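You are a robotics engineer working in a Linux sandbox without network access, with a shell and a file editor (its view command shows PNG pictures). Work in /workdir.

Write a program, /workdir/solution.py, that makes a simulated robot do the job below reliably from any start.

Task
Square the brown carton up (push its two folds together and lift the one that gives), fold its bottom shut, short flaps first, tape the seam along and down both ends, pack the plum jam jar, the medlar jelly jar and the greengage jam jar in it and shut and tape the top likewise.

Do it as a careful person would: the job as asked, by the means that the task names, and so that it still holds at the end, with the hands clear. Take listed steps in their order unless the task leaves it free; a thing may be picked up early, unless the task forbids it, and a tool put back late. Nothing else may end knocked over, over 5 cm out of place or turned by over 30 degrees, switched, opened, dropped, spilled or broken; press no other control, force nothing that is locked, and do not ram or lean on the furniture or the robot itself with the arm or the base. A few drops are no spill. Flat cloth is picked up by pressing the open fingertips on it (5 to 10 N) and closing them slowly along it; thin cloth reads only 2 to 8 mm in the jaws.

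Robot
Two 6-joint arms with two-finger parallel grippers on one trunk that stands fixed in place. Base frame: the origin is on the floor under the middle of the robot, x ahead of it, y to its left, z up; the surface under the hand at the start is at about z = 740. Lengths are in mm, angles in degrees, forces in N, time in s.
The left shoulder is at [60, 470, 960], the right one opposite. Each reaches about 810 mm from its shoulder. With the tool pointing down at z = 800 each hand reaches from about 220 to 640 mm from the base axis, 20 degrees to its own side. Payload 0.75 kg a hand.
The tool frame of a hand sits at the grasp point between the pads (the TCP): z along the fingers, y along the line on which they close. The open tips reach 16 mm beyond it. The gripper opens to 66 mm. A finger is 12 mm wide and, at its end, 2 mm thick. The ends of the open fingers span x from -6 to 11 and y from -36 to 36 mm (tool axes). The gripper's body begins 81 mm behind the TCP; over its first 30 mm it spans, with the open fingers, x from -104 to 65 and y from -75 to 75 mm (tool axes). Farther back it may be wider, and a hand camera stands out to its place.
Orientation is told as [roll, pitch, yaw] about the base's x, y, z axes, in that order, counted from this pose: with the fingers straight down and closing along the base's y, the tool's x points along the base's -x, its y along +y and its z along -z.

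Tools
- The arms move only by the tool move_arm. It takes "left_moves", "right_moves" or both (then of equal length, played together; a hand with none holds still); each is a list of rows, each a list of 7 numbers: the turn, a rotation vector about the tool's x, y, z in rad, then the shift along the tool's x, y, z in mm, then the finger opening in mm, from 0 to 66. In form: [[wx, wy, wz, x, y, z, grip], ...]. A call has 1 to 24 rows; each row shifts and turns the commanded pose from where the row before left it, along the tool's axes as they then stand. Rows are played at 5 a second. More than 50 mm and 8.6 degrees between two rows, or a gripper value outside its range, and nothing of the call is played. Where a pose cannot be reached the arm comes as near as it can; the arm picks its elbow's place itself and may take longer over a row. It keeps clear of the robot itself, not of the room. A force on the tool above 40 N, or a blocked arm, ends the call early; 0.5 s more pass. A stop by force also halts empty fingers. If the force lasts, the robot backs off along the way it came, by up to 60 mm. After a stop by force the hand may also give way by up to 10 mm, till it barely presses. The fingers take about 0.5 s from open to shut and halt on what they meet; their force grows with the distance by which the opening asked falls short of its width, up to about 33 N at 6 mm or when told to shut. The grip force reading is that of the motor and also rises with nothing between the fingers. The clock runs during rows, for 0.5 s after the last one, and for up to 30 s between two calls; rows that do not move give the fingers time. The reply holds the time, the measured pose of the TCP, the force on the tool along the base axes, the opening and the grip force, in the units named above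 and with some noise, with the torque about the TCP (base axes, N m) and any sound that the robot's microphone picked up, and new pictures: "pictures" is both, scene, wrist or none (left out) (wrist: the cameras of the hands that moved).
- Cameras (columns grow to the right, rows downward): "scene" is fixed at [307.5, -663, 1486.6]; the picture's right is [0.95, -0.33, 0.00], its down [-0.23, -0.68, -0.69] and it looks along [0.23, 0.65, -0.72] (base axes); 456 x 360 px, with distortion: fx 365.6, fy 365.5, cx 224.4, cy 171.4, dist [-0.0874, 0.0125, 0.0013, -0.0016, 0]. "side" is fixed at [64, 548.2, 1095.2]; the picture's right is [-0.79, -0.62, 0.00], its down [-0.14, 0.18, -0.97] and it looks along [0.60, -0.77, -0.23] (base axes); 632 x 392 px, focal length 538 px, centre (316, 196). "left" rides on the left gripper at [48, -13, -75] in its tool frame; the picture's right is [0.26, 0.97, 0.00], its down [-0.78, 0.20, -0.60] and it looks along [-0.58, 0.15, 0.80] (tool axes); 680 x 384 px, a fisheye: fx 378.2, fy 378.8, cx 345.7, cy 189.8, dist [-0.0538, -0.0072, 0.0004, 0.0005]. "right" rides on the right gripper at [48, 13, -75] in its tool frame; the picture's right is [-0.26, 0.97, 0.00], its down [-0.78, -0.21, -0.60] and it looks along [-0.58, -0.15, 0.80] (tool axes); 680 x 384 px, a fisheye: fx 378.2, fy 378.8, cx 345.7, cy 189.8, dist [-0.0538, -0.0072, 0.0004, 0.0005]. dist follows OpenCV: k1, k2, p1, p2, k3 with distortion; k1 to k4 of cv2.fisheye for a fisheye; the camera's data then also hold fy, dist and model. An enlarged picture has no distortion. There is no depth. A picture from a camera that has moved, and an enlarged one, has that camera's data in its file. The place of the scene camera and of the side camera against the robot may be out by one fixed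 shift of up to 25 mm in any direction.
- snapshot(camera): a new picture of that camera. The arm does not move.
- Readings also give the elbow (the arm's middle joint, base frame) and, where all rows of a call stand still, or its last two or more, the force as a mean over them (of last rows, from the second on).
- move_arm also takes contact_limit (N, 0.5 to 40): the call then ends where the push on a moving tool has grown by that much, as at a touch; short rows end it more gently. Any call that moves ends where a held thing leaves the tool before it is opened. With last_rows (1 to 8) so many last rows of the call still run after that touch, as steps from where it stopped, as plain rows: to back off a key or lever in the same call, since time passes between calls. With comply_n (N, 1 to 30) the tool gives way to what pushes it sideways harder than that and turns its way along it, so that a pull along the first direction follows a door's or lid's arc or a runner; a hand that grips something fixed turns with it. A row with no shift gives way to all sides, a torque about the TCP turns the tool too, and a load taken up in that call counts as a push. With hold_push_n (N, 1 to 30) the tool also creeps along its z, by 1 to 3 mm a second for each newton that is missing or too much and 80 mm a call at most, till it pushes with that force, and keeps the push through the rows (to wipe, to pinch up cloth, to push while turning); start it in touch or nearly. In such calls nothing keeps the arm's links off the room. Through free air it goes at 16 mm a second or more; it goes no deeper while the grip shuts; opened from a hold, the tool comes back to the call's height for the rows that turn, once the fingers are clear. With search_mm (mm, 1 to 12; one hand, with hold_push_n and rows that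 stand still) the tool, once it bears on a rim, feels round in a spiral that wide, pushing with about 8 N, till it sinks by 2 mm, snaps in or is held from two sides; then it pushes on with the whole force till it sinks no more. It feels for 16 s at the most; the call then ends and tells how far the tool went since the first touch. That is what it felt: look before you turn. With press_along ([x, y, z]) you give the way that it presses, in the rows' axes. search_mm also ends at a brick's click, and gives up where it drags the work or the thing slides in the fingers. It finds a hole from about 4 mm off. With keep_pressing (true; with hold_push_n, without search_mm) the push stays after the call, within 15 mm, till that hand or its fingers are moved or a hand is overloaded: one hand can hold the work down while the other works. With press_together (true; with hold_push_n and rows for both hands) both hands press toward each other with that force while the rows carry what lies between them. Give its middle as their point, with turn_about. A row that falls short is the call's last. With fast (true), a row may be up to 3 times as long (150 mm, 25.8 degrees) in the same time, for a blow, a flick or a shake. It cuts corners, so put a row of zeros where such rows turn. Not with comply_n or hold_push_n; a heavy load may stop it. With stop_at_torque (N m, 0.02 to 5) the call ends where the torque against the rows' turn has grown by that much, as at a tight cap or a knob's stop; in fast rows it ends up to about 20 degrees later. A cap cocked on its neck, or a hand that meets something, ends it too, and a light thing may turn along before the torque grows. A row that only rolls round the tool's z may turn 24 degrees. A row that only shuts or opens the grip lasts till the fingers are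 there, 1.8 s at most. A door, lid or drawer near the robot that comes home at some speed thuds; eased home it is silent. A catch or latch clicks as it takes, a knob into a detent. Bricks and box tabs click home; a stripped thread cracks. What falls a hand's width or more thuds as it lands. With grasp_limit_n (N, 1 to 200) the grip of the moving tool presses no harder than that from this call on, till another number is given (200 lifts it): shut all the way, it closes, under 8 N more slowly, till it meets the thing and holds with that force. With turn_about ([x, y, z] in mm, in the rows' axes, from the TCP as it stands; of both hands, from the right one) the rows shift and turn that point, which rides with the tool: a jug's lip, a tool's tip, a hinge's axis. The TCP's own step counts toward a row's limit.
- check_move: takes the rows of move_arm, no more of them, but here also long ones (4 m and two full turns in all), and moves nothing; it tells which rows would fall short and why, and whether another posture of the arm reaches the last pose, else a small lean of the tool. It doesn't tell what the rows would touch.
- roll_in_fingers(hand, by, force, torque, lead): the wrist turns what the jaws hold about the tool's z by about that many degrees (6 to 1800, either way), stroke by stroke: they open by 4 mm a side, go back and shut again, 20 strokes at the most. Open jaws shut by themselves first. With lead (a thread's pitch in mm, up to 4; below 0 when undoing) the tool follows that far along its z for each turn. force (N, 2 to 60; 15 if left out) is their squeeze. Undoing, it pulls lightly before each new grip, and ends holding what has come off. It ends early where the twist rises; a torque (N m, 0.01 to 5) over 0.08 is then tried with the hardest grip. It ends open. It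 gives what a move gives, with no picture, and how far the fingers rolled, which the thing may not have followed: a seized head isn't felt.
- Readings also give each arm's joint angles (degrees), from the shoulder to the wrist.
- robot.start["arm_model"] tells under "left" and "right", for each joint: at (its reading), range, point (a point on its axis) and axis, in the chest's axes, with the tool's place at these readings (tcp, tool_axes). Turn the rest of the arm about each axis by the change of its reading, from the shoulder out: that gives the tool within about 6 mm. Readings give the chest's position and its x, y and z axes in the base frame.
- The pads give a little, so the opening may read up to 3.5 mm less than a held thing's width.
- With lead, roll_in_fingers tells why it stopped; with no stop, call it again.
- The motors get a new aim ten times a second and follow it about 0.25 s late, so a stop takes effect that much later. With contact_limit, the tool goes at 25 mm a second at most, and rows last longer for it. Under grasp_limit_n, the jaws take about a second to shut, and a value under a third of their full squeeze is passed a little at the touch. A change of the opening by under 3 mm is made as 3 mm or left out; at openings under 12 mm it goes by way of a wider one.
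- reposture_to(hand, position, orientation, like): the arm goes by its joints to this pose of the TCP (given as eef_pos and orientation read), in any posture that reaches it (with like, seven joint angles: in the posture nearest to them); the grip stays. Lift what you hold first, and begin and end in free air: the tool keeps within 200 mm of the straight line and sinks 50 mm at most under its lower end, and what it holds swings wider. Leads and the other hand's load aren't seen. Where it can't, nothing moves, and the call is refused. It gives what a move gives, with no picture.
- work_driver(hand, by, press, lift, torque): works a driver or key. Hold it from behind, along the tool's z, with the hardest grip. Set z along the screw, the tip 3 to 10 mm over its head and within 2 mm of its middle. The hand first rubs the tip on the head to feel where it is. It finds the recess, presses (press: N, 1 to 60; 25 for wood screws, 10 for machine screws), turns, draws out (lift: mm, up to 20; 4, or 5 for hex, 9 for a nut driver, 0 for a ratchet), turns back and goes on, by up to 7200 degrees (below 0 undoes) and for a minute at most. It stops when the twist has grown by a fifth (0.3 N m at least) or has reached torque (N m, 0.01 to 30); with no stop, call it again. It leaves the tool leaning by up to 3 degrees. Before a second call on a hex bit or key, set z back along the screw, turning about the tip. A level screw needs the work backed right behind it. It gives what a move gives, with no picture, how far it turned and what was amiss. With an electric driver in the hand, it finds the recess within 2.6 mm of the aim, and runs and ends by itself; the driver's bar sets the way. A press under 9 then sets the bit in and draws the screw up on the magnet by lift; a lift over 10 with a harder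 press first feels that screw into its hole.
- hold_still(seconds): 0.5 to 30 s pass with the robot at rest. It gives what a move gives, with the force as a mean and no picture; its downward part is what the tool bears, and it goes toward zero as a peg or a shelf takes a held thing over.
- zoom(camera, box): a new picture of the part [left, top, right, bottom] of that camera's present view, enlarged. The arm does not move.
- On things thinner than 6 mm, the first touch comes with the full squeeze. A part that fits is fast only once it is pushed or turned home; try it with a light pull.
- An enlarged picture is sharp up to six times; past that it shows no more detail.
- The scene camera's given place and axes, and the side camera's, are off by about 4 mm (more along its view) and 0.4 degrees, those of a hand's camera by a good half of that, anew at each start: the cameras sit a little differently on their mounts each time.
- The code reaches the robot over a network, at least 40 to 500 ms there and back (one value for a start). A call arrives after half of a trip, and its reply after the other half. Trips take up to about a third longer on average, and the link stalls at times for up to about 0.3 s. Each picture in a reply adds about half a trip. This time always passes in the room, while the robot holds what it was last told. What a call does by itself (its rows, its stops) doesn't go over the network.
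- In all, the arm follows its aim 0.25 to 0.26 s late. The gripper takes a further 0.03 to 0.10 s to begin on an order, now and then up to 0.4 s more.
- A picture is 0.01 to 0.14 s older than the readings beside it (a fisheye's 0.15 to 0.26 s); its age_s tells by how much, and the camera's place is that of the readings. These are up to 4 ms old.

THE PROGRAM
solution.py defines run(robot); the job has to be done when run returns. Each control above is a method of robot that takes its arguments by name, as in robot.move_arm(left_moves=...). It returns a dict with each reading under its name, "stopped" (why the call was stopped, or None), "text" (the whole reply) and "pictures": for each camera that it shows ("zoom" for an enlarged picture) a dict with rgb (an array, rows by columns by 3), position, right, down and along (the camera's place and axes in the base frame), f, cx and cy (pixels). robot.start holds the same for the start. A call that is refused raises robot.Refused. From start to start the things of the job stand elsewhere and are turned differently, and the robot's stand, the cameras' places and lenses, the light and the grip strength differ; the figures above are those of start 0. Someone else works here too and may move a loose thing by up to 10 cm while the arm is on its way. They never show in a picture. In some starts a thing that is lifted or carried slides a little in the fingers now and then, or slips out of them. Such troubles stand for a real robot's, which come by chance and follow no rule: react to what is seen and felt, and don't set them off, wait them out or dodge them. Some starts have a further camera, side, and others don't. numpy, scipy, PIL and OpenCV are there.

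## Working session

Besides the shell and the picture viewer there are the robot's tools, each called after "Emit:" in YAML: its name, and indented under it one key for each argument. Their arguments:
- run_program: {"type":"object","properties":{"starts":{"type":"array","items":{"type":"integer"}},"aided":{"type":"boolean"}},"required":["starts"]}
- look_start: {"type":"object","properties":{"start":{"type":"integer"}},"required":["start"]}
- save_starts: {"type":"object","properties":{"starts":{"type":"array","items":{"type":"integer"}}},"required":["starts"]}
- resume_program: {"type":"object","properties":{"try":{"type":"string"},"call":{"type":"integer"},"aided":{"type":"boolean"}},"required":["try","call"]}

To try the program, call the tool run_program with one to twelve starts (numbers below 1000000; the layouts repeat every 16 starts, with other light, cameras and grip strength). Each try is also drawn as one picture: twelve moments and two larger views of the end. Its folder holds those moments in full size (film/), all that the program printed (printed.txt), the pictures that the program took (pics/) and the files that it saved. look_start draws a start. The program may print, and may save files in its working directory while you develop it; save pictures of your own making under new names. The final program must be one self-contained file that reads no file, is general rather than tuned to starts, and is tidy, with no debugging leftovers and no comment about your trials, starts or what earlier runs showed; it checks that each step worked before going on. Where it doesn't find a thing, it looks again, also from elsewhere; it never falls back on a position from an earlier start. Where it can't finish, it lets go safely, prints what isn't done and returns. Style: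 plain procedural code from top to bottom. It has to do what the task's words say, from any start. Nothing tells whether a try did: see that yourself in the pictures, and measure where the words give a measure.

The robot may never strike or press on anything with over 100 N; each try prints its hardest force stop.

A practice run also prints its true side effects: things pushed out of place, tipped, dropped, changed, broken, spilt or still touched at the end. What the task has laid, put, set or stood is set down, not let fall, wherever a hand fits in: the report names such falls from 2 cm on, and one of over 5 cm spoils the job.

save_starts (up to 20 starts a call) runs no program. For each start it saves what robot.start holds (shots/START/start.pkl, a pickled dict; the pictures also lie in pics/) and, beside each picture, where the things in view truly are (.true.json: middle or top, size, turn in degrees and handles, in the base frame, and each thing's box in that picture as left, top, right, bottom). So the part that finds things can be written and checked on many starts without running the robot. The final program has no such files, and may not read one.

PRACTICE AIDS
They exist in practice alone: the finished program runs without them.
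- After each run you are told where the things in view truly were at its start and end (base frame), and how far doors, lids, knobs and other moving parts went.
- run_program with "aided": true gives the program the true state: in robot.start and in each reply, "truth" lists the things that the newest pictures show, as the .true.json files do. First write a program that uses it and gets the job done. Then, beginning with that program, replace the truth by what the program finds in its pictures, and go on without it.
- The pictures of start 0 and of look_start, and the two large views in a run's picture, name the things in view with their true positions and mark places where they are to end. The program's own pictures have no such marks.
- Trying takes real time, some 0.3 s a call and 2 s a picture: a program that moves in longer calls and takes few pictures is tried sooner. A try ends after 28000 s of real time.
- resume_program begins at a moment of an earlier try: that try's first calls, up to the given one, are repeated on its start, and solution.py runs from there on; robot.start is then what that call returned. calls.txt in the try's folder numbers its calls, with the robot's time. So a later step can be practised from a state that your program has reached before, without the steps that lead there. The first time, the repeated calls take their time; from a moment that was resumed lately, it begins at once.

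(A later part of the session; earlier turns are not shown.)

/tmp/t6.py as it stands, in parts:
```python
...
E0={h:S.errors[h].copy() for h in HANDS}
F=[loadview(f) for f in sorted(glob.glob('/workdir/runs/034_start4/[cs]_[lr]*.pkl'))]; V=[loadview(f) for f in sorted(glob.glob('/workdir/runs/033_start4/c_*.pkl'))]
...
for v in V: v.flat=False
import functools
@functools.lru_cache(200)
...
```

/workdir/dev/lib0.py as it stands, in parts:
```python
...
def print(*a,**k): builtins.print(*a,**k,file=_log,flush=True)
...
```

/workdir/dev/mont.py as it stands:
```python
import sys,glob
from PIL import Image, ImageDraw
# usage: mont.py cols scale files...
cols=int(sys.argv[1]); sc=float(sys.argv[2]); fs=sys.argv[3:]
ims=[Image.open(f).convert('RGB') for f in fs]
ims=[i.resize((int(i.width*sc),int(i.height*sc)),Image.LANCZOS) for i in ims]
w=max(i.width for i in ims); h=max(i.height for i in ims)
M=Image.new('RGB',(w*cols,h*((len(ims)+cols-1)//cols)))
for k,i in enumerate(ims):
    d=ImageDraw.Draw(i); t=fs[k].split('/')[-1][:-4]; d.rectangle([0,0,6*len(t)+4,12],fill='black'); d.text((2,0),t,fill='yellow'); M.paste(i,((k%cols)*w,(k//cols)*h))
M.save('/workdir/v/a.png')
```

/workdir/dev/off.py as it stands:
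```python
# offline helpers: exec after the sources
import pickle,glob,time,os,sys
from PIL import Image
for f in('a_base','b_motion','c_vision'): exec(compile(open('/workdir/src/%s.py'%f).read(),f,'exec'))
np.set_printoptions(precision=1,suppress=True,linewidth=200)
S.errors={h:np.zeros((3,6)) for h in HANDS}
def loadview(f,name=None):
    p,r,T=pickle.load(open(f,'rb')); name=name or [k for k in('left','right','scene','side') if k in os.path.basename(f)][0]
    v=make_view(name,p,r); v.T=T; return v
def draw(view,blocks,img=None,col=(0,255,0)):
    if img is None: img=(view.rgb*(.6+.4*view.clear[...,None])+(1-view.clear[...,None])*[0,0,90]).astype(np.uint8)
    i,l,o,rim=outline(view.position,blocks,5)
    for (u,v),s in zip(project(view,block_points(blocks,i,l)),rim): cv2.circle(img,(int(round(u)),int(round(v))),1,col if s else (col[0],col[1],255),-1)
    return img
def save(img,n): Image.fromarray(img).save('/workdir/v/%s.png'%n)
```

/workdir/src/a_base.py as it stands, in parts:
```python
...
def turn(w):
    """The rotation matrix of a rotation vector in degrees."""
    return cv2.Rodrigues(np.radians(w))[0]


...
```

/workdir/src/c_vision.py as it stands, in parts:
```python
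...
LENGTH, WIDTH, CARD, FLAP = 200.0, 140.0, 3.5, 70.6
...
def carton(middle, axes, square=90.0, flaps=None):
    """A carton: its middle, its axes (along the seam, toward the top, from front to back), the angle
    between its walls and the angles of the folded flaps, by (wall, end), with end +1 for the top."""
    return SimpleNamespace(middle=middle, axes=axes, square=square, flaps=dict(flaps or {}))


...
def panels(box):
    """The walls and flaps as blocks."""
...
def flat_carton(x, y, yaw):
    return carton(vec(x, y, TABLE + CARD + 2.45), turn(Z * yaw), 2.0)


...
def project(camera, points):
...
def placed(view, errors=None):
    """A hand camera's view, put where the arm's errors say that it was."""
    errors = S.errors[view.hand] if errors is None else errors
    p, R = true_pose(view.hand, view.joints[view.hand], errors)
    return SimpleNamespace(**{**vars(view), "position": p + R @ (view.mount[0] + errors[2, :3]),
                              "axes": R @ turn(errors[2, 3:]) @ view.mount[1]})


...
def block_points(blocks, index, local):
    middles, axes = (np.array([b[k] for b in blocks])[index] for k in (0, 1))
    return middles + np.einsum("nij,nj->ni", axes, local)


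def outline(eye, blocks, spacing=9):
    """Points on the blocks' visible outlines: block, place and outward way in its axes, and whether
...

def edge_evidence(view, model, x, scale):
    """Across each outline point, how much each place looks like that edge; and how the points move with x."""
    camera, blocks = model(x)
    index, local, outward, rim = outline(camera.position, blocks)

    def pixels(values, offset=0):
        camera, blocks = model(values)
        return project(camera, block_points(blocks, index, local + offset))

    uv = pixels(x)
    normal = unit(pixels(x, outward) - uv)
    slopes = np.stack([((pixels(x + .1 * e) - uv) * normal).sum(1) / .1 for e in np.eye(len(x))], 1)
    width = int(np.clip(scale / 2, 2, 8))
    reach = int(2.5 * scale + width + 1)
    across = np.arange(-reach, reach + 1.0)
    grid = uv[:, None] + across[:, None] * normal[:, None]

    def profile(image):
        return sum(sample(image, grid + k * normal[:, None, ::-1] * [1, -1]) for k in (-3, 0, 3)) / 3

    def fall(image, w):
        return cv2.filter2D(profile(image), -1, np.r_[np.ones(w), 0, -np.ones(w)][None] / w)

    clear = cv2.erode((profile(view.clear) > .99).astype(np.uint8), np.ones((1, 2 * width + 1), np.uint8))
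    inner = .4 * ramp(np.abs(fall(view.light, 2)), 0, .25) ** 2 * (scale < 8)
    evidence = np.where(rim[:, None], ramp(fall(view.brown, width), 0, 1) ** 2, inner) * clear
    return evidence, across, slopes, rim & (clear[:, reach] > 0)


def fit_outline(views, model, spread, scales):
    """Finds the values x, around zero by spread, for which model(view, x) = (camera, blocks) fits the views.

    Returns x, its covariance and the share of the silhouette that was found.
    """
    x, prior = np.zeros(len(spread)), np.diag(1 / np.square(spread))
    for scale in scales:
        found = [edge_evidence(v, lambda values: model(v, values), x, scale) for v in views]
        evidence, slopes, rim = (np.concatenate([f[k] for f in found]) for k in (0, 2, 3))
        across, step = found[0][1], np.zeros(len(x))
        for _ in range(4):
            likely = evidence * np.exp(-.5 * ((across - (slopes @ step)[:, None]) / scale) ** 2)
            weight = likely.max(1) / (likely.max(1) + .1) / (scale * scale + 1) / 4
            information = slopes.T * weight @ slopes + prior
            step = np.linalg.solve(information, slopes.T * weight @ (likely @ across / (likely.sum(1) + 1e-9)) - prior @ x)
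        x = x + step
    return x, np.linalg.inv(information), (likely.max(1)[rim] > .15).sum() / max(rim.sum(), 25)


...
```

```bash
cd /workdir; cat > /tmp/t7.py <<'E'
src=open('/tmp/t6.py').read().split('import functools')[0]; exec(src)
exec(open('/workdir/src/c_vision.py').read().split('def edge_evidence')[1].split('def fit_outline')[0].join(['def edge_evidence','']).replace('''    def pixels(values, offset=0):
        camera, blocks = model(values)
        return project(camera, block_points(blocks, index, local + offset))
''','''    h0=np.array([b[2] for b in blocks])[index]
    def pixels(values, offset=0):
        camera, blocks = model(values)
        return project(camera, block_points(blocks, index, local*np.array([b[2] for b in blocks])[index]/h0 + offset))
'''))
import functools
@functools.lru_cache(200)
def blocks(flat,y):
    global FLAP,LENGTH,WIDTH
    y=np.array(y); FLAP=70.6+y[6+(8 if flat else 0)]; LENGTH=200+y[7]; WIDTH=140+y[7]
    if flat: b=flat_carton(408.4+y[0],-64.7+y[1],-79+y[2]); b.middle=b.middle+Z*y[9]
    else: b=carton(vec(355+y[3],-23+y[4],859+y[10]),turn(Z*(-97+y[5]))@turn(X*-90)@turn(vec(y[12],0,y[13])),89.6+y[11],{('back',-1):-1.5,('front',-1):.4,('right',-1):.9,('front',1):1.4})
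    return [(m,a,h+vec(y[15],0,y[8])) for m,a,h in panels(b)]
def model(v,x):
    k=HANDS.index(v.hand); c=placed(v,E0[v.hand]+x[18*k:18*k+18].reshape(3,6)); c.focal=c.focal*(1+x[52+k]/100); return c,blocks(v.flat,tuple(x[36:52]))
for name,b,ln,f in(('nobase',.001,3,1),('fixlen',1,.001,1),('fixf',1,.001,.001)):
    sp=np.r_[([1,1,1,3,3,3]+[6*b]*3+[.8*b]*3+[2,2,2,.3,.3,.3])*2,[10,10,2]*2,3,ln,1,5,5,1,2,2,3,2,f,f]
    x,cov,sh=fit_outline(F+V,model,sp,(8,5,3,2,1.5,1.5)); print(name,sh)
    for k,h in enumerate(HANDS): print((E0[h]+x[18*k:18*k+18].reshape(3,6)).ravel())
    print('flat',x[36:39],'stand',x[39:42],'flap,len,thick',x[42:45],'dz',x[45:47],'sq,tilt',x[47:50],'flatflap,ends',x[50:52],'f',x[52:])
x[42:45]=0; x[50:52]=0
for n,v in(('a',F[12]),('b',V[25])):
    c,B=model(v,x); big=cv2.resize(v.rgb,None,fx=3,fy=3,interpolation=cv2.INTER_CUBIC); i,l,o,rim=outline(c.position,B,6)
    uv=project(c,block_points(B,i,l))
    for (u,w),s in zip(uv*3+1,rim): cv2.circle(big,(int(round(u)),int(round(w))),1,(0,255,0) if s else(0,255,255),-1)
    m=np.median(uv*3,0).astype(int); save(big[max(0,m[1]-380):m[1]+330,max(0,m[0]-370):m[0]+370],n+'1')
E
time python3 /tmp/t7.py | sed 's/  */ /g'; python3 dev/mont.py 2 1 v/a1.png v/b1.png
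```

```text
nobase 0.8046473029045643
[ 0.65 -0.21 -0.15 -1.98 2.63 2.92 0. -0. 0. -0. 0. -0. -1.76 3.48 2.67 -0.24 -0.28 -0.06]
[ 1.18 -0.15 -0.12 -2.89 2.15 -2.37 0. 0. -0. -0. -0. 0. 0.32 -0.68 0.36 -0.17 -0.03 0.02]
flat [-6.96 -0.12 -0.06] stand [-8.34 -0.64 0.23] flap,len,thick [-1.17 -1.42 -0.85] dz [1.63 2.29] sq,tilt [0.07 0.53 0.17] flatflap,ends [-1.1 1.77] f [-0.72 -0.58]
fixlen 0.8067459670848949
[ 0.38 -0.67 -0.06 -2.06 2.65 2.57 1.63 -0.7 -2.95 -0.12 0.49 -0.05 -1.55 3.45 1.72 -0.4 -0.17 -0.06]
[ 0.85 -0.04 -0.1 -2.9 2.17 -2.25 1.64 1.33 -0.16 -0.18 -0.26 0.16 1.54 0.36 -0.65 -0.05 -0.1 0.01]
flat [-4. -0.89 -0.16] stand [-5.15 -0.75 0.07] flap,len,thick [-0.44 -0. -0.88] dz [0.91 1.23] sq,tilt [ 0.08 0.51 -0.09] flatflap,ends [-0.5 1.52] f [-0.98 -0.88]
fixf 0.8139570087798971
[ 0.38 -0.66 -0.07 -2.05 2.64 2.61 1.59 -0.75 -2.31 -0.06 0.49 -0.05 -0.09 2.98 -0.65 -0.38 -0.14 -0.06]
[ 0.84 -0.06 -0.12 -2.9 2.17 -2.31 1.53 1.34 -0.05 -0.19 -0.22 0.15 2.99 0.43 -2.51 -0.09 -0.11 0.01]
flat [-3.91 -0.85 -0.16] stand [-5.04 -0.73 0.09] flap,len,thick [-0.42 -0. -0.9 ] dz [0.56 1.1 ] sq,tilt [ 0.01 0.53 -0.1 ] flatflap,ends [-0.73 1.16] f [-0. -0.]
real	0m15.182s
user	0m17.294s
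sys	0m0.264s
```

View /workdir/v/a.png

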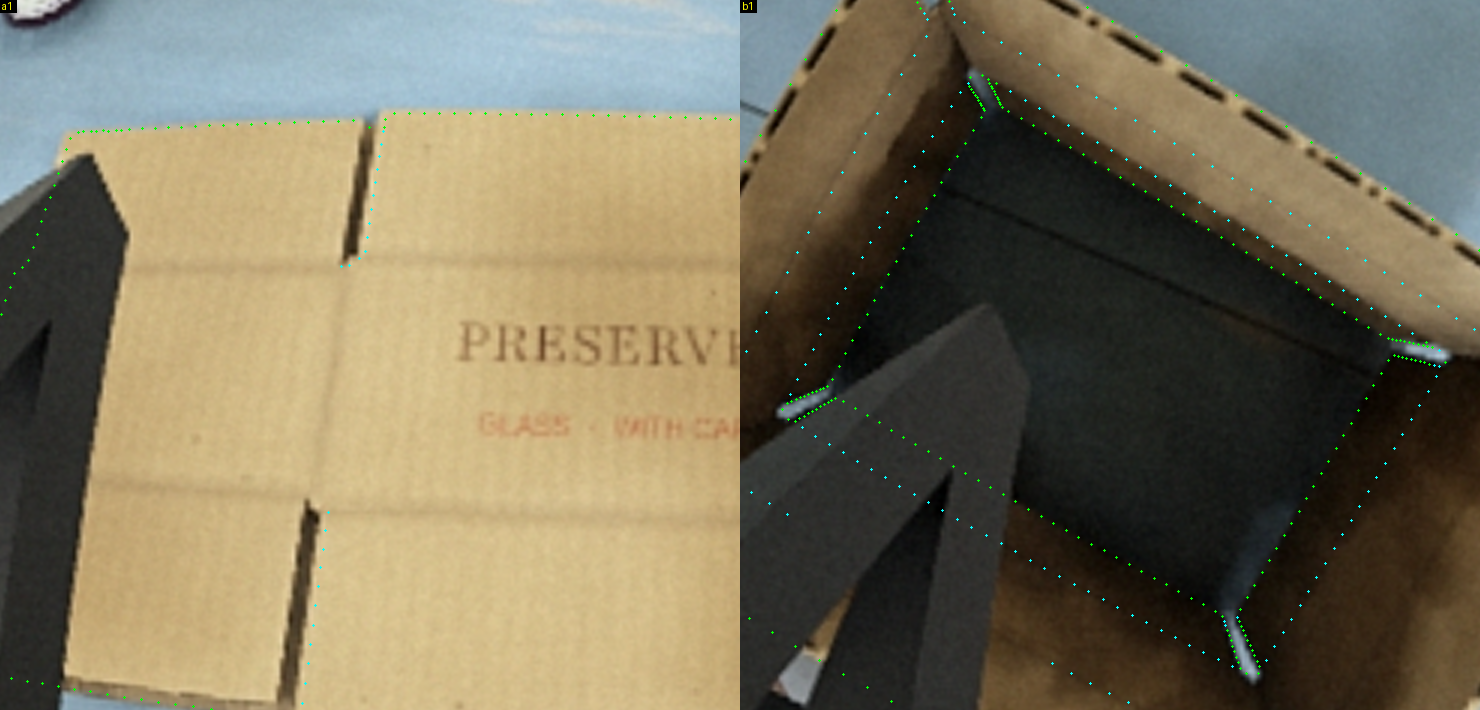

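```bash
cd /workdir; ls; ls src dev
```

```text
dev
pics
runs
shots
solution.py
src
start0
v
dev:
e1.py
e10.py
e11.py
e12.py
e13.py
e14.py
e15.py
e16.py
e17.py
e2.py
e3.py
e4.py
e5.py
e6.py
e6b.py
e7.py
e8.py
e9.py
fake.py
last.sh
lib0.py
mont.py
off.py
ortho.py
show.sh
vis.py

src:
a_base.py
b_motion.py
c_vision.py
```

```bash
cd /workdir; cat src/a_base.py; cat src/b_motion.py
```

```text
"""Sets up the brown carton, tapes its bottom, packs the three jars and tapes its top.

Lengths are in mm and angles in degrees. A pose is (p, R): the point midway between the
fingertips and the tool's axes as columns, both in the room as the calibrated arms see it.
"""
from types import SimpleNamespace

import cv2
import numpy as np
from scipy.optimize import least_squares
from scipy.spatial.transform import Rotation

X, Y, Z = np.eye(3)
HANDS = ("left", "right")
OTHER = {"left": "right", "right": "left"}
SIDE = {"left": 1, "right": -1}
TABLE = 740.0

# What the program knows as it goes: the robot, its last reply, the calibration, the things.
S = SimpleNamespace()


class Trouble(Exception):
    """A step did not work."""


# ---------------------------------------------------------------- geometry

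def vec(*values):
    return np.array(values, float)


def norm(v):
    return np.linalg.norm(v, axis=-1)


def unit(v):
    return v / norm(v)[..., None]


def sin(a):
    return np.sin(np.radians(a))


def cos(a):
    return np.cos(np.radians(a))


def azimuth(v):
    return np.degrees(np.arctan2(v[1], v[0]))


def wrap(a, period=360):
    return (a + period / 2) % period - period / 2


def turn(w):
    """The rotation matrix of a rotation vector in degrees."""
    return cv2.Rodrigues(np.radians(w))[0]


def turn_of(R):
    return Rotation.from_matrix(R).as_rotvec(degrees=True)


def heading(a):
    return vec(cos(a), sin(a), 0)


def tool_axes(z, y):
    """The tool's axes with the fingers along z, closing as nearly along y as can be."""
    z = unit(z)
    y = unit(y - z * (y @ z))
    return np.column_stack([np.cross(y, z), y, z])


def leaning(toward, tilt, closing):
    """The tool's axes, leaning by tilt from upright so that the hand lies toward a level direction."""
    return tool_axes(-toward * sin(tilt) - Z * cos(tilt), closing)


def block_distance(points, block):
    """Signed distances of points from a block, given as (middle, axes, half sizes)."""
    middle, axes, half = block
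    d = np.abs((points - middle) @ axes) - half
    return norm(np.maximum(d, 0)) + np.minimum(d.max(-1), 0)


# ---------------------------------------------------------------- the arms' model

SHOULDER = {"left": vec(60, 470, 960), "right": vec(60, -470, 960)}
UPPER_ARM, FOREARM, WRIST_TO_TIP, TCP_TO_TIP = vec(60, 0, 300), 300.0, 215.8, 16.0
JOINT_LOW, JOINT_HIGH = vec(-175, -104, 20, -175, -105, -175), vec(175, 70, 178, 175, 126, 175)
JOINT_FRICTION = vec(.12, .6, .5, .3, .25, .2)
TOOL_DOWN = np.diag([-1., 1., -1.])
DECK = (vec(-110, 0, 803), np.eye(3), vec(300, 700, 30))

# Balls (x, y, z from the tips in tool axes, radius) that fill a finger and the rest of the hand.
FINGER_BALLS = np.array([(0, 1, -3, 3), (0, 4, -14, 6), (8, 8, -30, 8), (-8, 8, -30, 8), (15, 12, -48, 10),
                         (-15, 12, -48, 10), (16, 15, -70, 13), (-16, 15, -70, 13)], float)
HAND_BALLS = np.array([(0, y, -106, 23) for y in (-55, -20, 20, 55)] + [
    (-87, -8, -133, 27), (-87, 8, -133, 27), (-45, 0, -128, 20), (0, 0, -146, 36), (0, 0, -186, 34),
    (0, 0, -216, 36), (54, 13, -94, 14), (35, 13, -98, 9)], float)


def links(hand, q):
    """Fingertips, tool axes, elbow and wrist of an ideal arm at joint angles q."""
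    s = -SIDE[hand]
    R = turn(Z * s * q[0])
    elbow = SHOULDER[hand] + R @ turn(Y * q[1]) @ UPPER_ARM
    R = R @ turn(Y * (q[1] + q[2] - 90))
    wrist = elbow + R[:, 0] * FOREARM
    R = R @ turn(X * s * q[3]) @ turn(Y * q[4]) @ turn(X * s * q[5]) @ turn(Y * 90)
    return wrist + R[:, 2] * WRIST_TO_TIP, R, elbow, wrist


def ideal_joints(hand, p, R, flip):
    """Joint angles of an ideal arm for a pose, and the mm by which it is too short. flip: sign of joint 5."""
    s = -SIDE[hand]
    w = p - R[:, 2] * WRIST_TO_TIP - SHOULDER[hand]
    a, b = norm(UPPER_ARM), FOREARM
    d = np.clip(norm(w), 30, a + b - 1)
    crank = np.degrees(np.arctan2(UPPER_ARM[0], UPPER_ARM[2]))
    q2 = np.degrees(np.arctan2(norm(w[:2]), w[2]) - np.arccos((a * a + d * d - b * b) / (2 * a * d))) - crank
    q3 = 180 - np.degrees(np.arccos((a * a + b * b - d * d) / (2 * a * b))) + crank
    M = (turn(Z * azimuth(w)) @ turn(Y * (q2 + q3 - 90))).T @ R @ turn(Y * -90)
    q5 = flip * np.degrees(np.arccos(np.clip(M[0, 0], -1, 1)))
    q4, q6 = azimuth(flip * vec(-M[2, 0], M[1, 0])), azimuth(flip * vec(M[0, 2], M[0, 1]))
    return vec(s * azimuth(w), q2, q3, s * q4, q5, s * q6), norm(w) - d


def true_pose(hand, q, errors=None):
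    """Where the fingertips are at joint readings q.

    An arm's errors are three rows: joint offsets, the shift and turn of its base, those of its camera.
    """
    errors = S.errors[hand] if errors is None else errors
    p, R = links(hand, q + errors[0])[:2]
    W = turn(errors[1, 3:])
    return SHOULDER[hand] + W @ (p - SHOULDER[hand]) + errors[1, :3], W @ R


def joints_for(hand, pose, flip):
    """Joint readings that put the fingertips at a pose, and the room left to the nearest limit."""
    errors = S.errors[hand]
    W = turn(errors[1, 3:]).T
    q, short = ideal_joints(hand, SHOULDER[hand] + W @ (pose[0] - errors[1, :3] - SHOULDER[hand]), W @ pose[1], flip)
    q = q - errors[0]
    return q, min((q - JOINT_LOW).min(), (JOINT_HIGH - q).min(), flip * q[4] - 3) - abs(short)


def hand_balls(hand, pose, opening):
    finger = FINGER_BALLS + vec(0, opening / 2, 0, 0)
    balls = np.vstack([finger, finger * vec(1, -1, 1, 1), HAND_BALLS * vec(1, -SIDE[hand], 1, 1)])
    balls[:, :3] = balls[:, :3] @ pose[1].T + pose[0]
    return balls


def arm_balls(hand, q, opening):
    p, R, elbow, wrist = links(hand, q + S.errors[hand][0])
    arm = [[*(wrist + (elbow - wrist) * t), 32] for t in np.linspace(.12, 1, 7)]
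    arm += [[*(elbow + (SHOULDER[hand] - elbow) * t), 36] for t in (.2, .4, .6)]
    return np.vstack([hand_balls(hand, true_pose(hand, q), opening), arm])


def ball_gap(a, b):
    return (norm(a[:, None, :3] - b[None, :, :3]) - a[:, None, 3] - b[None, :, 3]).min()


# ---------------------------------------------------------------- readings

def read_pose(reply, hand):
    """The fingertips' pose as the motors tell it."""
    R = Rotation.from_euler("xyz", reply[hand + "_orientation"], degrees=True).as_matrix() @ TOOL_DOWN
    return np.array(reply[hand + "_eef_pos"]) + R[:, 2] * TCP_TO_TIP, R


def read_joints(reply, hand):
    coarse = np.delete(np.array(reply[hand + "_joint angles"], float), 2)
    fine = ideal_joints(hand, *read_pose(reply, hand), 1 if coarse[4] >= 0 else -1)[0]
    return np.r_[np.clip(fine[:3], coarse[:3] - .05, coarse[:3] + .05), coarse[3:]]
```

```bash
cd /workdir; cat src/c_vision.py; cat dev/off.py; cat /tmp/t5.py
```

```text
# ---------------------------------------------------------------- the carton's model

LENGTH, WIDTH, CARD, FLAP = 200.0, 140.0, 3.5, 70.6
WALLS = ("front", "back", "left", "right")


def carton(middle, axes, square=90.0, flaps=None):
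    """A carton: its middle, its axes (along the seam, toward the top, from front to back), the angle
    between its walls and the angles of the folded flaps, by (wall, end), with end +1 for the top."""
    return SimpleNamespace(middle=middle, axes=axes, square=square, flaps=dict(flaps or {}))


def wall_frame(box, wall):
    """A wall's middle, its lengthwise direction, its outward normal, its half length and half height."""
    along, up, back = box.axes.T
    across = along * cos(box.square) + back * sin(box.square)
    if wall in ("front", "back"):
        s = 1 if wall == "back" else -1
        return box.middle + s * (across * WIDTH + back * CARD) / 2, along, s * back, LENGTH / 2, 48.0
    s = 1 if wall == "right" else -1
    out = s * np.cross(up, across)
    return box.middle + (s * along * LENGTH + out * CARD) / 2, across, out, WIDTH / 2, 44.5


def hinge(box, wall, end):
    """The middle of a flap's crease, the direction of the unfolded flap and the wall's outward normal."""
    middle, _, out, _, height = wall_frame(box, wall)
    return middle + end * height * box.axes[:, 1], end * box.axes[:, 1], out


def on_flap(crease, angle, radius, above=0.0):
    """A point at a radius from the crease and some way over the outer face of a flap folded by angle."""
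    pivot, up, out = crease
    return pivot + radius * (up * cos(angle) - out * sin(angle)) + (above + CARD / 2) * (out * cos(angle) + up * sin(angle))


def panels(box):
    """The walls and flaps as blocks."""
    blocks = []
    for wall in WALLS:
        middle, along, out, half, height = wall_frame(box, wall)
        blocks.append((middle, np.column_stack([along, box.axes[:, 1], out]), vec(half, height, CARD / 2)))
        for end in (1, -1):
            pivot, up, _ = hinge(box, wall, end)
            angle = box.flaps.get((wall, end), 0)
            way = up * cos(angle) - out * sin(angle)
            blocks.append((pivot + way * FLAP / 2, np.column_stack([along, way, np.cross(along, way)]),
                           vec(half - 5, FLAP / 2, CARD / 2)))
    return blocks


def flat_carton(x, y, yaw):
    return carton(vec(x, y, TABLE + CARD + 2.45), turn(Z * yaw), 2.0)


# ---------------------------------------------------------------- cameras

def project(camera, points):
    c = (points - camera.position) @ camera.axes
    k = camera.dist
    if camera.fisheye:
        r = norm(c[..., :2]) + 1e-9
        t = np.minimum(np.arctan2(r, c[..., 2]), 1.6)
        x, y = np.moveaxis(c[..., :2], -1, 0) * t * (1 + t**2 * (k[0] + t**2 * (k[1] + t**2 * (k[2] + t**2 * k[3])))) / r
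    else:
        x, y = np.clip(np.moveaxis(c[..., :2], -1, 0) / np.maximum(c[..., 2], 1), -1.5, 1.5)
        r2 = x * x + y * y
        s = 1 + r2 * (k[0] + r2 * (k[1] + r2 * k[4]))
        x, y = x * s + 2 * k[2] * x * y + k[3] * (r2 + 2 * x * x), y * s + k[2] * (r2 + 2 * y * y) + 2 * k[3] * x * y
    return np.stack([x, y], -1) * camera.focal + camera.centre


def nudged(camera, d):
    return SimpleNamespace(**{**vars(camera), "position": camera.position + d[:3], "axes": turn(d[3:6]) @ camera.axes})


def placed(view, errors=None):
    """A hand camera's view, put where the arm's errors say that it was."""
    errors = S.errors[view.hand] if errors is None else errors
    p, R = true_pose(view.hand, view.joints[view.hand], errors)
    return SimpleNamespace(**{**vars(view), "position": p + R @ (view.mount[0] + errors[2, :3]),
                              "axes": R @ turn(errors[2, 3:]) @ view.mount[1]})


def ramp(v, low, high):
    return np.clip((v - low) / (high - low), 0, 1)


def make_view(name, picture, reply):
    """A picture with its camera, its colour measures and the part that the robot itself does not hide."""
    view = SimpleNamespace(
        hand=name if name in HANDS else None, rgb=picture["rgb"], position=np.array(picture["position"]),
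        axes=np.column_stack([picture[k] for k in ("right", "down", "along")]),
        focal=vec(picture["f"], picture.get("fy", picture["f"])), centre=vec(picture["cx"], picture["cy"]),
        dist=picture.get("dist", np.zeros(5)), fisheye=picture.get("model") == "fisheye",
        joints={h: read_joints(reply, h) for h in HANDS})
    if view.hand:
        p, R = read_pose(reply, name)
        view.mount = (R.T @ (view.position - p), R.T @ view.axes)
        view = placed(view)
    smooth = cv2.GaussianBlur(view.rgb.astype(np.float32), (0, 0), .8) + 4
    view.red, view.yellow = np.log(smooth[..., 0] / smooth[..., 1]), np.log(smooth[..., 1] / smooth[..., 2])
    view.light = np.log(smooth.mean(2) + 10)
    view.brown = ramp(view.red + view.yellow, .3, .5) * ramp(view.red, 0, .1) * ramp(view.yellow - .55 * view.red, 0, .12)
    hidden = np.zeros(view.red.shape, np.uint8)
    spokes = unit(np.array([(x, y, z) for x in (-1, 0, 1) for y in (-1, 0, 1) for z in (-1, 0, 1) if x or y or z], float))
    for hand in HANDS:
        balls = arm_balls(hand, view.joints[hand], reply[hand + "_gripper_width"])
        n = len(FINGER_BALLS)
        groups = [balls[:n], balls[n:2 * n]] + ([] if hand == name else list(balls[2 * n:, None]))
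        for group in groups:
            points = (group[:, None, :3] + spokes * (group[:, None, 3:] + (3 if hand == name else 14))).reshape(-1, 3)
            points = points[unit(points - view.position) @ view.axes[:, 2] > .1]
            if len(points):
                cv2.fillConvexPoly(hidden, cv2.convexHull(project(view, points).astype(np.int32)), 1)
    view.clear = 1 - hidden.astype(np.float32)
    return view


def sample(image, uv):
    uv = np.atleast_3d(uv.astype(np.float32)) if uv.ndim == 3 else uv[None].astype(np.float32)
    return cv2.remap(image, uv[..., 0], uv[..., 1], cv2.INTER_LINEAR).squeeze()


# ---------------------------------------------------------------- fitting outlines

def first_hit(eye, points, blocks, shrink=0.0):
    """The share of the way from the eye to each point at which a block is first met."""
    first = np.full(points.shape[:-1], np.inf)
    for middle, axes, half in blocks:
        start, way = (eye - middle) @ axes, (points - eye) @ axes + 1e-9
        a, b = (shrink - half - start) / way, (half - shrink - start) / way
        enter, leave = np.minimum(a, b).max(-1), np.maximum(a, b).min(-1)
        first = np.where((enter < leave) & (enter > 0), np.minimum(first, enter), first)
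    return first


def block_points(blocks, index, local):
    middles, axes = (np.array([b[k] for b in blocks])[index] for k in (0, 1))
    return middles + np.einsum("nij,nj->ni", axes, local)


def outline(eye, blocks, spacing=9):
    """Points on the blocks' visible outlines: block, place and outward way in its axes, and whether
    only background lies beyond."""
    index, local, outward = [], [], []
    for i, (middle, axes, half) in enumerate(blocks):
        seen_from = (eye - middle) @ axes
        for k in np.flatnonzero(half > 5):
            u, v = (k + 1) % 3, (k + 2) % 3
            for su, sv in ((1, 1), (1, -1), (-1, 1), (-1, -1)):
                if (su * seen_from[u] > half[u]) == (sv * seen_from[v] > half[v]):
                    continue
                n = int(2 * half[k] / spacing)
                p = np.zeros((n, 3))
                p[:, k], p[:, u], p[:, v] = ((np.arange(n) + .5) / n * 2 - 1) * half[k], su * half[u], sv * half[v]
                way = unit(np.cross(p - seen_from, np.eye(3)[k]))
                index += [i] * n
                local.append(p)
                outward.append(way * np.sign(way[:, u] * su + way[:, v] * sv)[:, None])
    index, local, outward = np.array(index), np.vstack(local), np.vstack(outward)
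    points = block_points(blocks, index, local)
    distance = norm(points - eye)
    near, far = (block_points(blocks, index, local + d * outward) for d in (2.5, 6))
    beyond = first_hit(eye, near, blocks)
    keep = (first_hit(eye, points, blocks, .3) > 1 - 2 / distance) & (beyond > 1 + 8 / distance)
    keep &= first_hit(eye, points, [DECK], -12) > 1
    return index[keep], local[keep], outward[keep], (np.isinf(beyond) & np.isinf(first_hit(eye, far, blocks)))[keep]


def edge_evidence(view, model, x, scale):
    """Across each outline point, how much each place looks like that edge; and how the points move with x."""
    camera, blocks = model(x)
    index, local, outward, rim = outline(camera.position, blocks)

    def pixels(values, offset=0):
        camera, blocks = model(values)
        return project(camera, block_points(blocks, index, local + offset))

    uv = pixels(x)
    normal = unit(pixels(x, outward) - uv)
    slopes = np.stack([((pixels(x + .1 * e) - uv) * normal).sum(1) / .1 for e in np.eye(len(x))], 1)
    width = int(np.clip(scale / 2, 2, 8))
    reach = int(2.5 * scale + width + 1)
    across = np.arange(-reach, reach + 1.0)
    grid = uv[:, None] + across[:, None] * normal[:, None]

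    def profile(image):
        return sum(sample(image, grid + k * normal[:, None, ::-1] * [1, -1]) for k in (-3, 0, 3)) / 3

    def fall(image, w):
        return cv2.filter2D(profile(image), -1, np.r_[np.ones(w), 0, -np.ones(w)][None] / w)

    clear = cv2.erode((profile(view.clear) > .99).astype(np.uint8), np.ones((1, 2 * width + 1), np.uint8))
    inner = .4 * ramp(np.abs(fall(view.light, 2)), 0, .25) ** 2 * (scale < 8)
    evidence = np.where(rim[:, None], ramp(fall(view.brown, width), 0, 1) ** 2, inner) * clear
    return evidence, across, slopes, rim & (clear[:, reach] > 0)


def fit_outline(views, model, spread, scales):
    """Finds the values x, around zero by spread, for which model(view, x) = (camera, blocks) fits the views.

    Returns x, its covariance and the share of the silhouette that was found.
    """
    x, prior = np.zeros(len(spread)), np.diag(1 / np.square(spread))
    for scale in scales:
        found = [edge_evidence(v, lambda values: model(v, values), x, scale) for v in views]
        evidence, slopes, rim = (np.concatenate([f[k] for f in found]) for k in (0, 2, 3))
        across, step = found[0][1], np.zeros(len(x))
        for _ in range(4):
            likely = evidence * np.exp(-.5 * ((across - (slopes @ step)[:, None]) / scale) ** 2)
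            weight = likely.max(1) / (likely.max(1) + .1) / (scale * scale + 1) / 4
            information = slopes.T * weight @ slopes + prior
            step = np.linalg.solve(information, slopes.T * weight @ (likely @ across / (likely.sum(1) + 1e-9)) - prior @ x)
        x = x + step
    return x, np.linalg.inv(information), (likely.max(1)[rim] > .15).sum() / max(rim.sum(), 25)


def calibrate(views, place):
    """Finds the arms' errors and the flat carton's place (x, y, yaw) from hand views of it."""
    spread = np.array([[1, 1, 1, 3, 3, 3], [6, 6, 6, .8, .8, .8], [2, 2, 2, .3, .3, .3]])
    slack = np.diag(np.square([.7, .7, .7, .15, .15, .15]))
    for doubt, scales in ((4, (32, 24, 16, 10, 6, 4, 2.5)), (1.5, (10, 6, 4, 2.5, 1.5)), (1, (4, 2.5, 1.5, 1.5))):
        blocks, start, sightings = panels(flat_carton(*place)), place, []
        for view in map(placed, views):
            d, covariance, share = fit_outline([view], lambda v, x: (nudged(v, x), blocks), doubt * vec(4, 4, 4, 1, 1, 1), scales)
            if share > .6:
                sightings.append((view, nudged(view, d), np.linalg.inv(np.linalg.cholesky(covariance + slack))))

        def misfit(x):
            errors, W = dict(zip(HANDS, x[3:].reshape(2, 3, 6) * spread)), turn(Z * (x[2] - start[2]))
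            rows = [x[3:]]
            for view, seen, whiten in sightings:
                camera = placed(view, errors[view.hand])
                position = W.T @ (camera.position - vec(*x[:2], 0)) + vec(*start[:2], 0)
                rows.append(whiten @ np.r_[position - seen.position, turn_of(W.T @ camera.axes @ seen.axes.T)])
            return np.concatenate(rows)

        best = least_squares(misfit, np.r_[place, np.ravel([S.errors[h] / spread for h in HANDS])], loss="soft_l1", f_scale=2, max_nfev=12)
        place, S.errors = best.x[:3], dict(zip(HANDS, best.x[3:].reshape(2, 3, 6) * spread))
    agree = [s[0].hand for s, r in zip(sightings, norm(best.fun[36:].reshape(-1, 6))) if r < 5]
    return place, min(agree.count(h) for h in HANDS)

# offline helpers: exec after the sources
import pickle,glob,time,os,sys
from PIL import Image
for f in('a_base','b_motion','c_vision'): exec(compile(open('/workdir/src/%s.py'%f).read(),f,'exec'))
np.set_printoptions(precision=1,suppress=True,linewidth=200)
S.errors={h:np.zeros((3,6)) for h in HANDS}
def loadview(f,name=None):
    p,r,T=pickle.load(open(f,'rb')); name=name or [k for k in('left','right','scene','side') if k in os.path.basename(f)][0]
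    v=make_view(name,p,r); v.T=T; return v
def draw(view,blocks,img=None,col=(0,255,0)):
    if img is None: img=(view.rgb*(.6+.4*view.clear[...,None])+(1-view.clear[...,None])*[0,0,90]).astype(np.uint8)
    i,l,o,rim=outline(view.position,blocks,5)
    for (u,v),s in zip(project(view,block_points(blocks,i,l)),rim): cv2.circle(img,(int(round(u)),int(round(v))),1,col if s else (col[0],col[1],255),-1)
    return img
def save(img,n): Image.fromarray(img).save('/workdir/v/%s.png'%n)
exec(open('/workdir/dev/off.py').read())
for st in(6,4):
    S.errors={h:np.zeros((3,6)) for h in HANDS}
    V=[loadview(f) for f in sorted(glob.glob('/workdir/runs/034_start%d/[cs]_[lr]*.pkl'%st))]; t=V[-1].T['brown carton']; c=vec(*t['centre'][:2],0)+70*heading(t['yaw']); t0=time.time()
    place,n=calibrate(V,vec(c[0]+10,c[1]-8,t['yaw']+3)); print(st,place,c,t['yaw'],n,time.time()-t0)
    for h in HANDS: print(S.errors[h].ravel())
    for i in(0,5,9,12): v=placed(V[i]); save(draw(v,panels(flat_carton(*place))),'g%d_%02d'%(st,i))
res=pickle.load(open('/workdir/v/cal4.pkl','rb')); rows=[]
for (h,f),(q,tp,tR,x,info,cp) in res.items():
    W=turn(x[3:]); true=W@(tp+tR[:,2]*16-cp)+cp+x[:3]; p,R=true_pose(h,q); v=loadview(f); e=S.errors[h]
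    camR=W@np.column_stack([pickle.load(open(f,'rb'))[0][k] for k in('right','down','along')]); C=vec(355,-23,900)
    rows.append(np.r_[v.position+v.axes@camR.T@(C-cp-x[:3])-C,turn_of(v.axes@camR.T)])
rows=np.array(rows); print(rows[:17].mean(0),rows[:17].std(0),rows[17:].mean(0),rows[17:].std(0))
```

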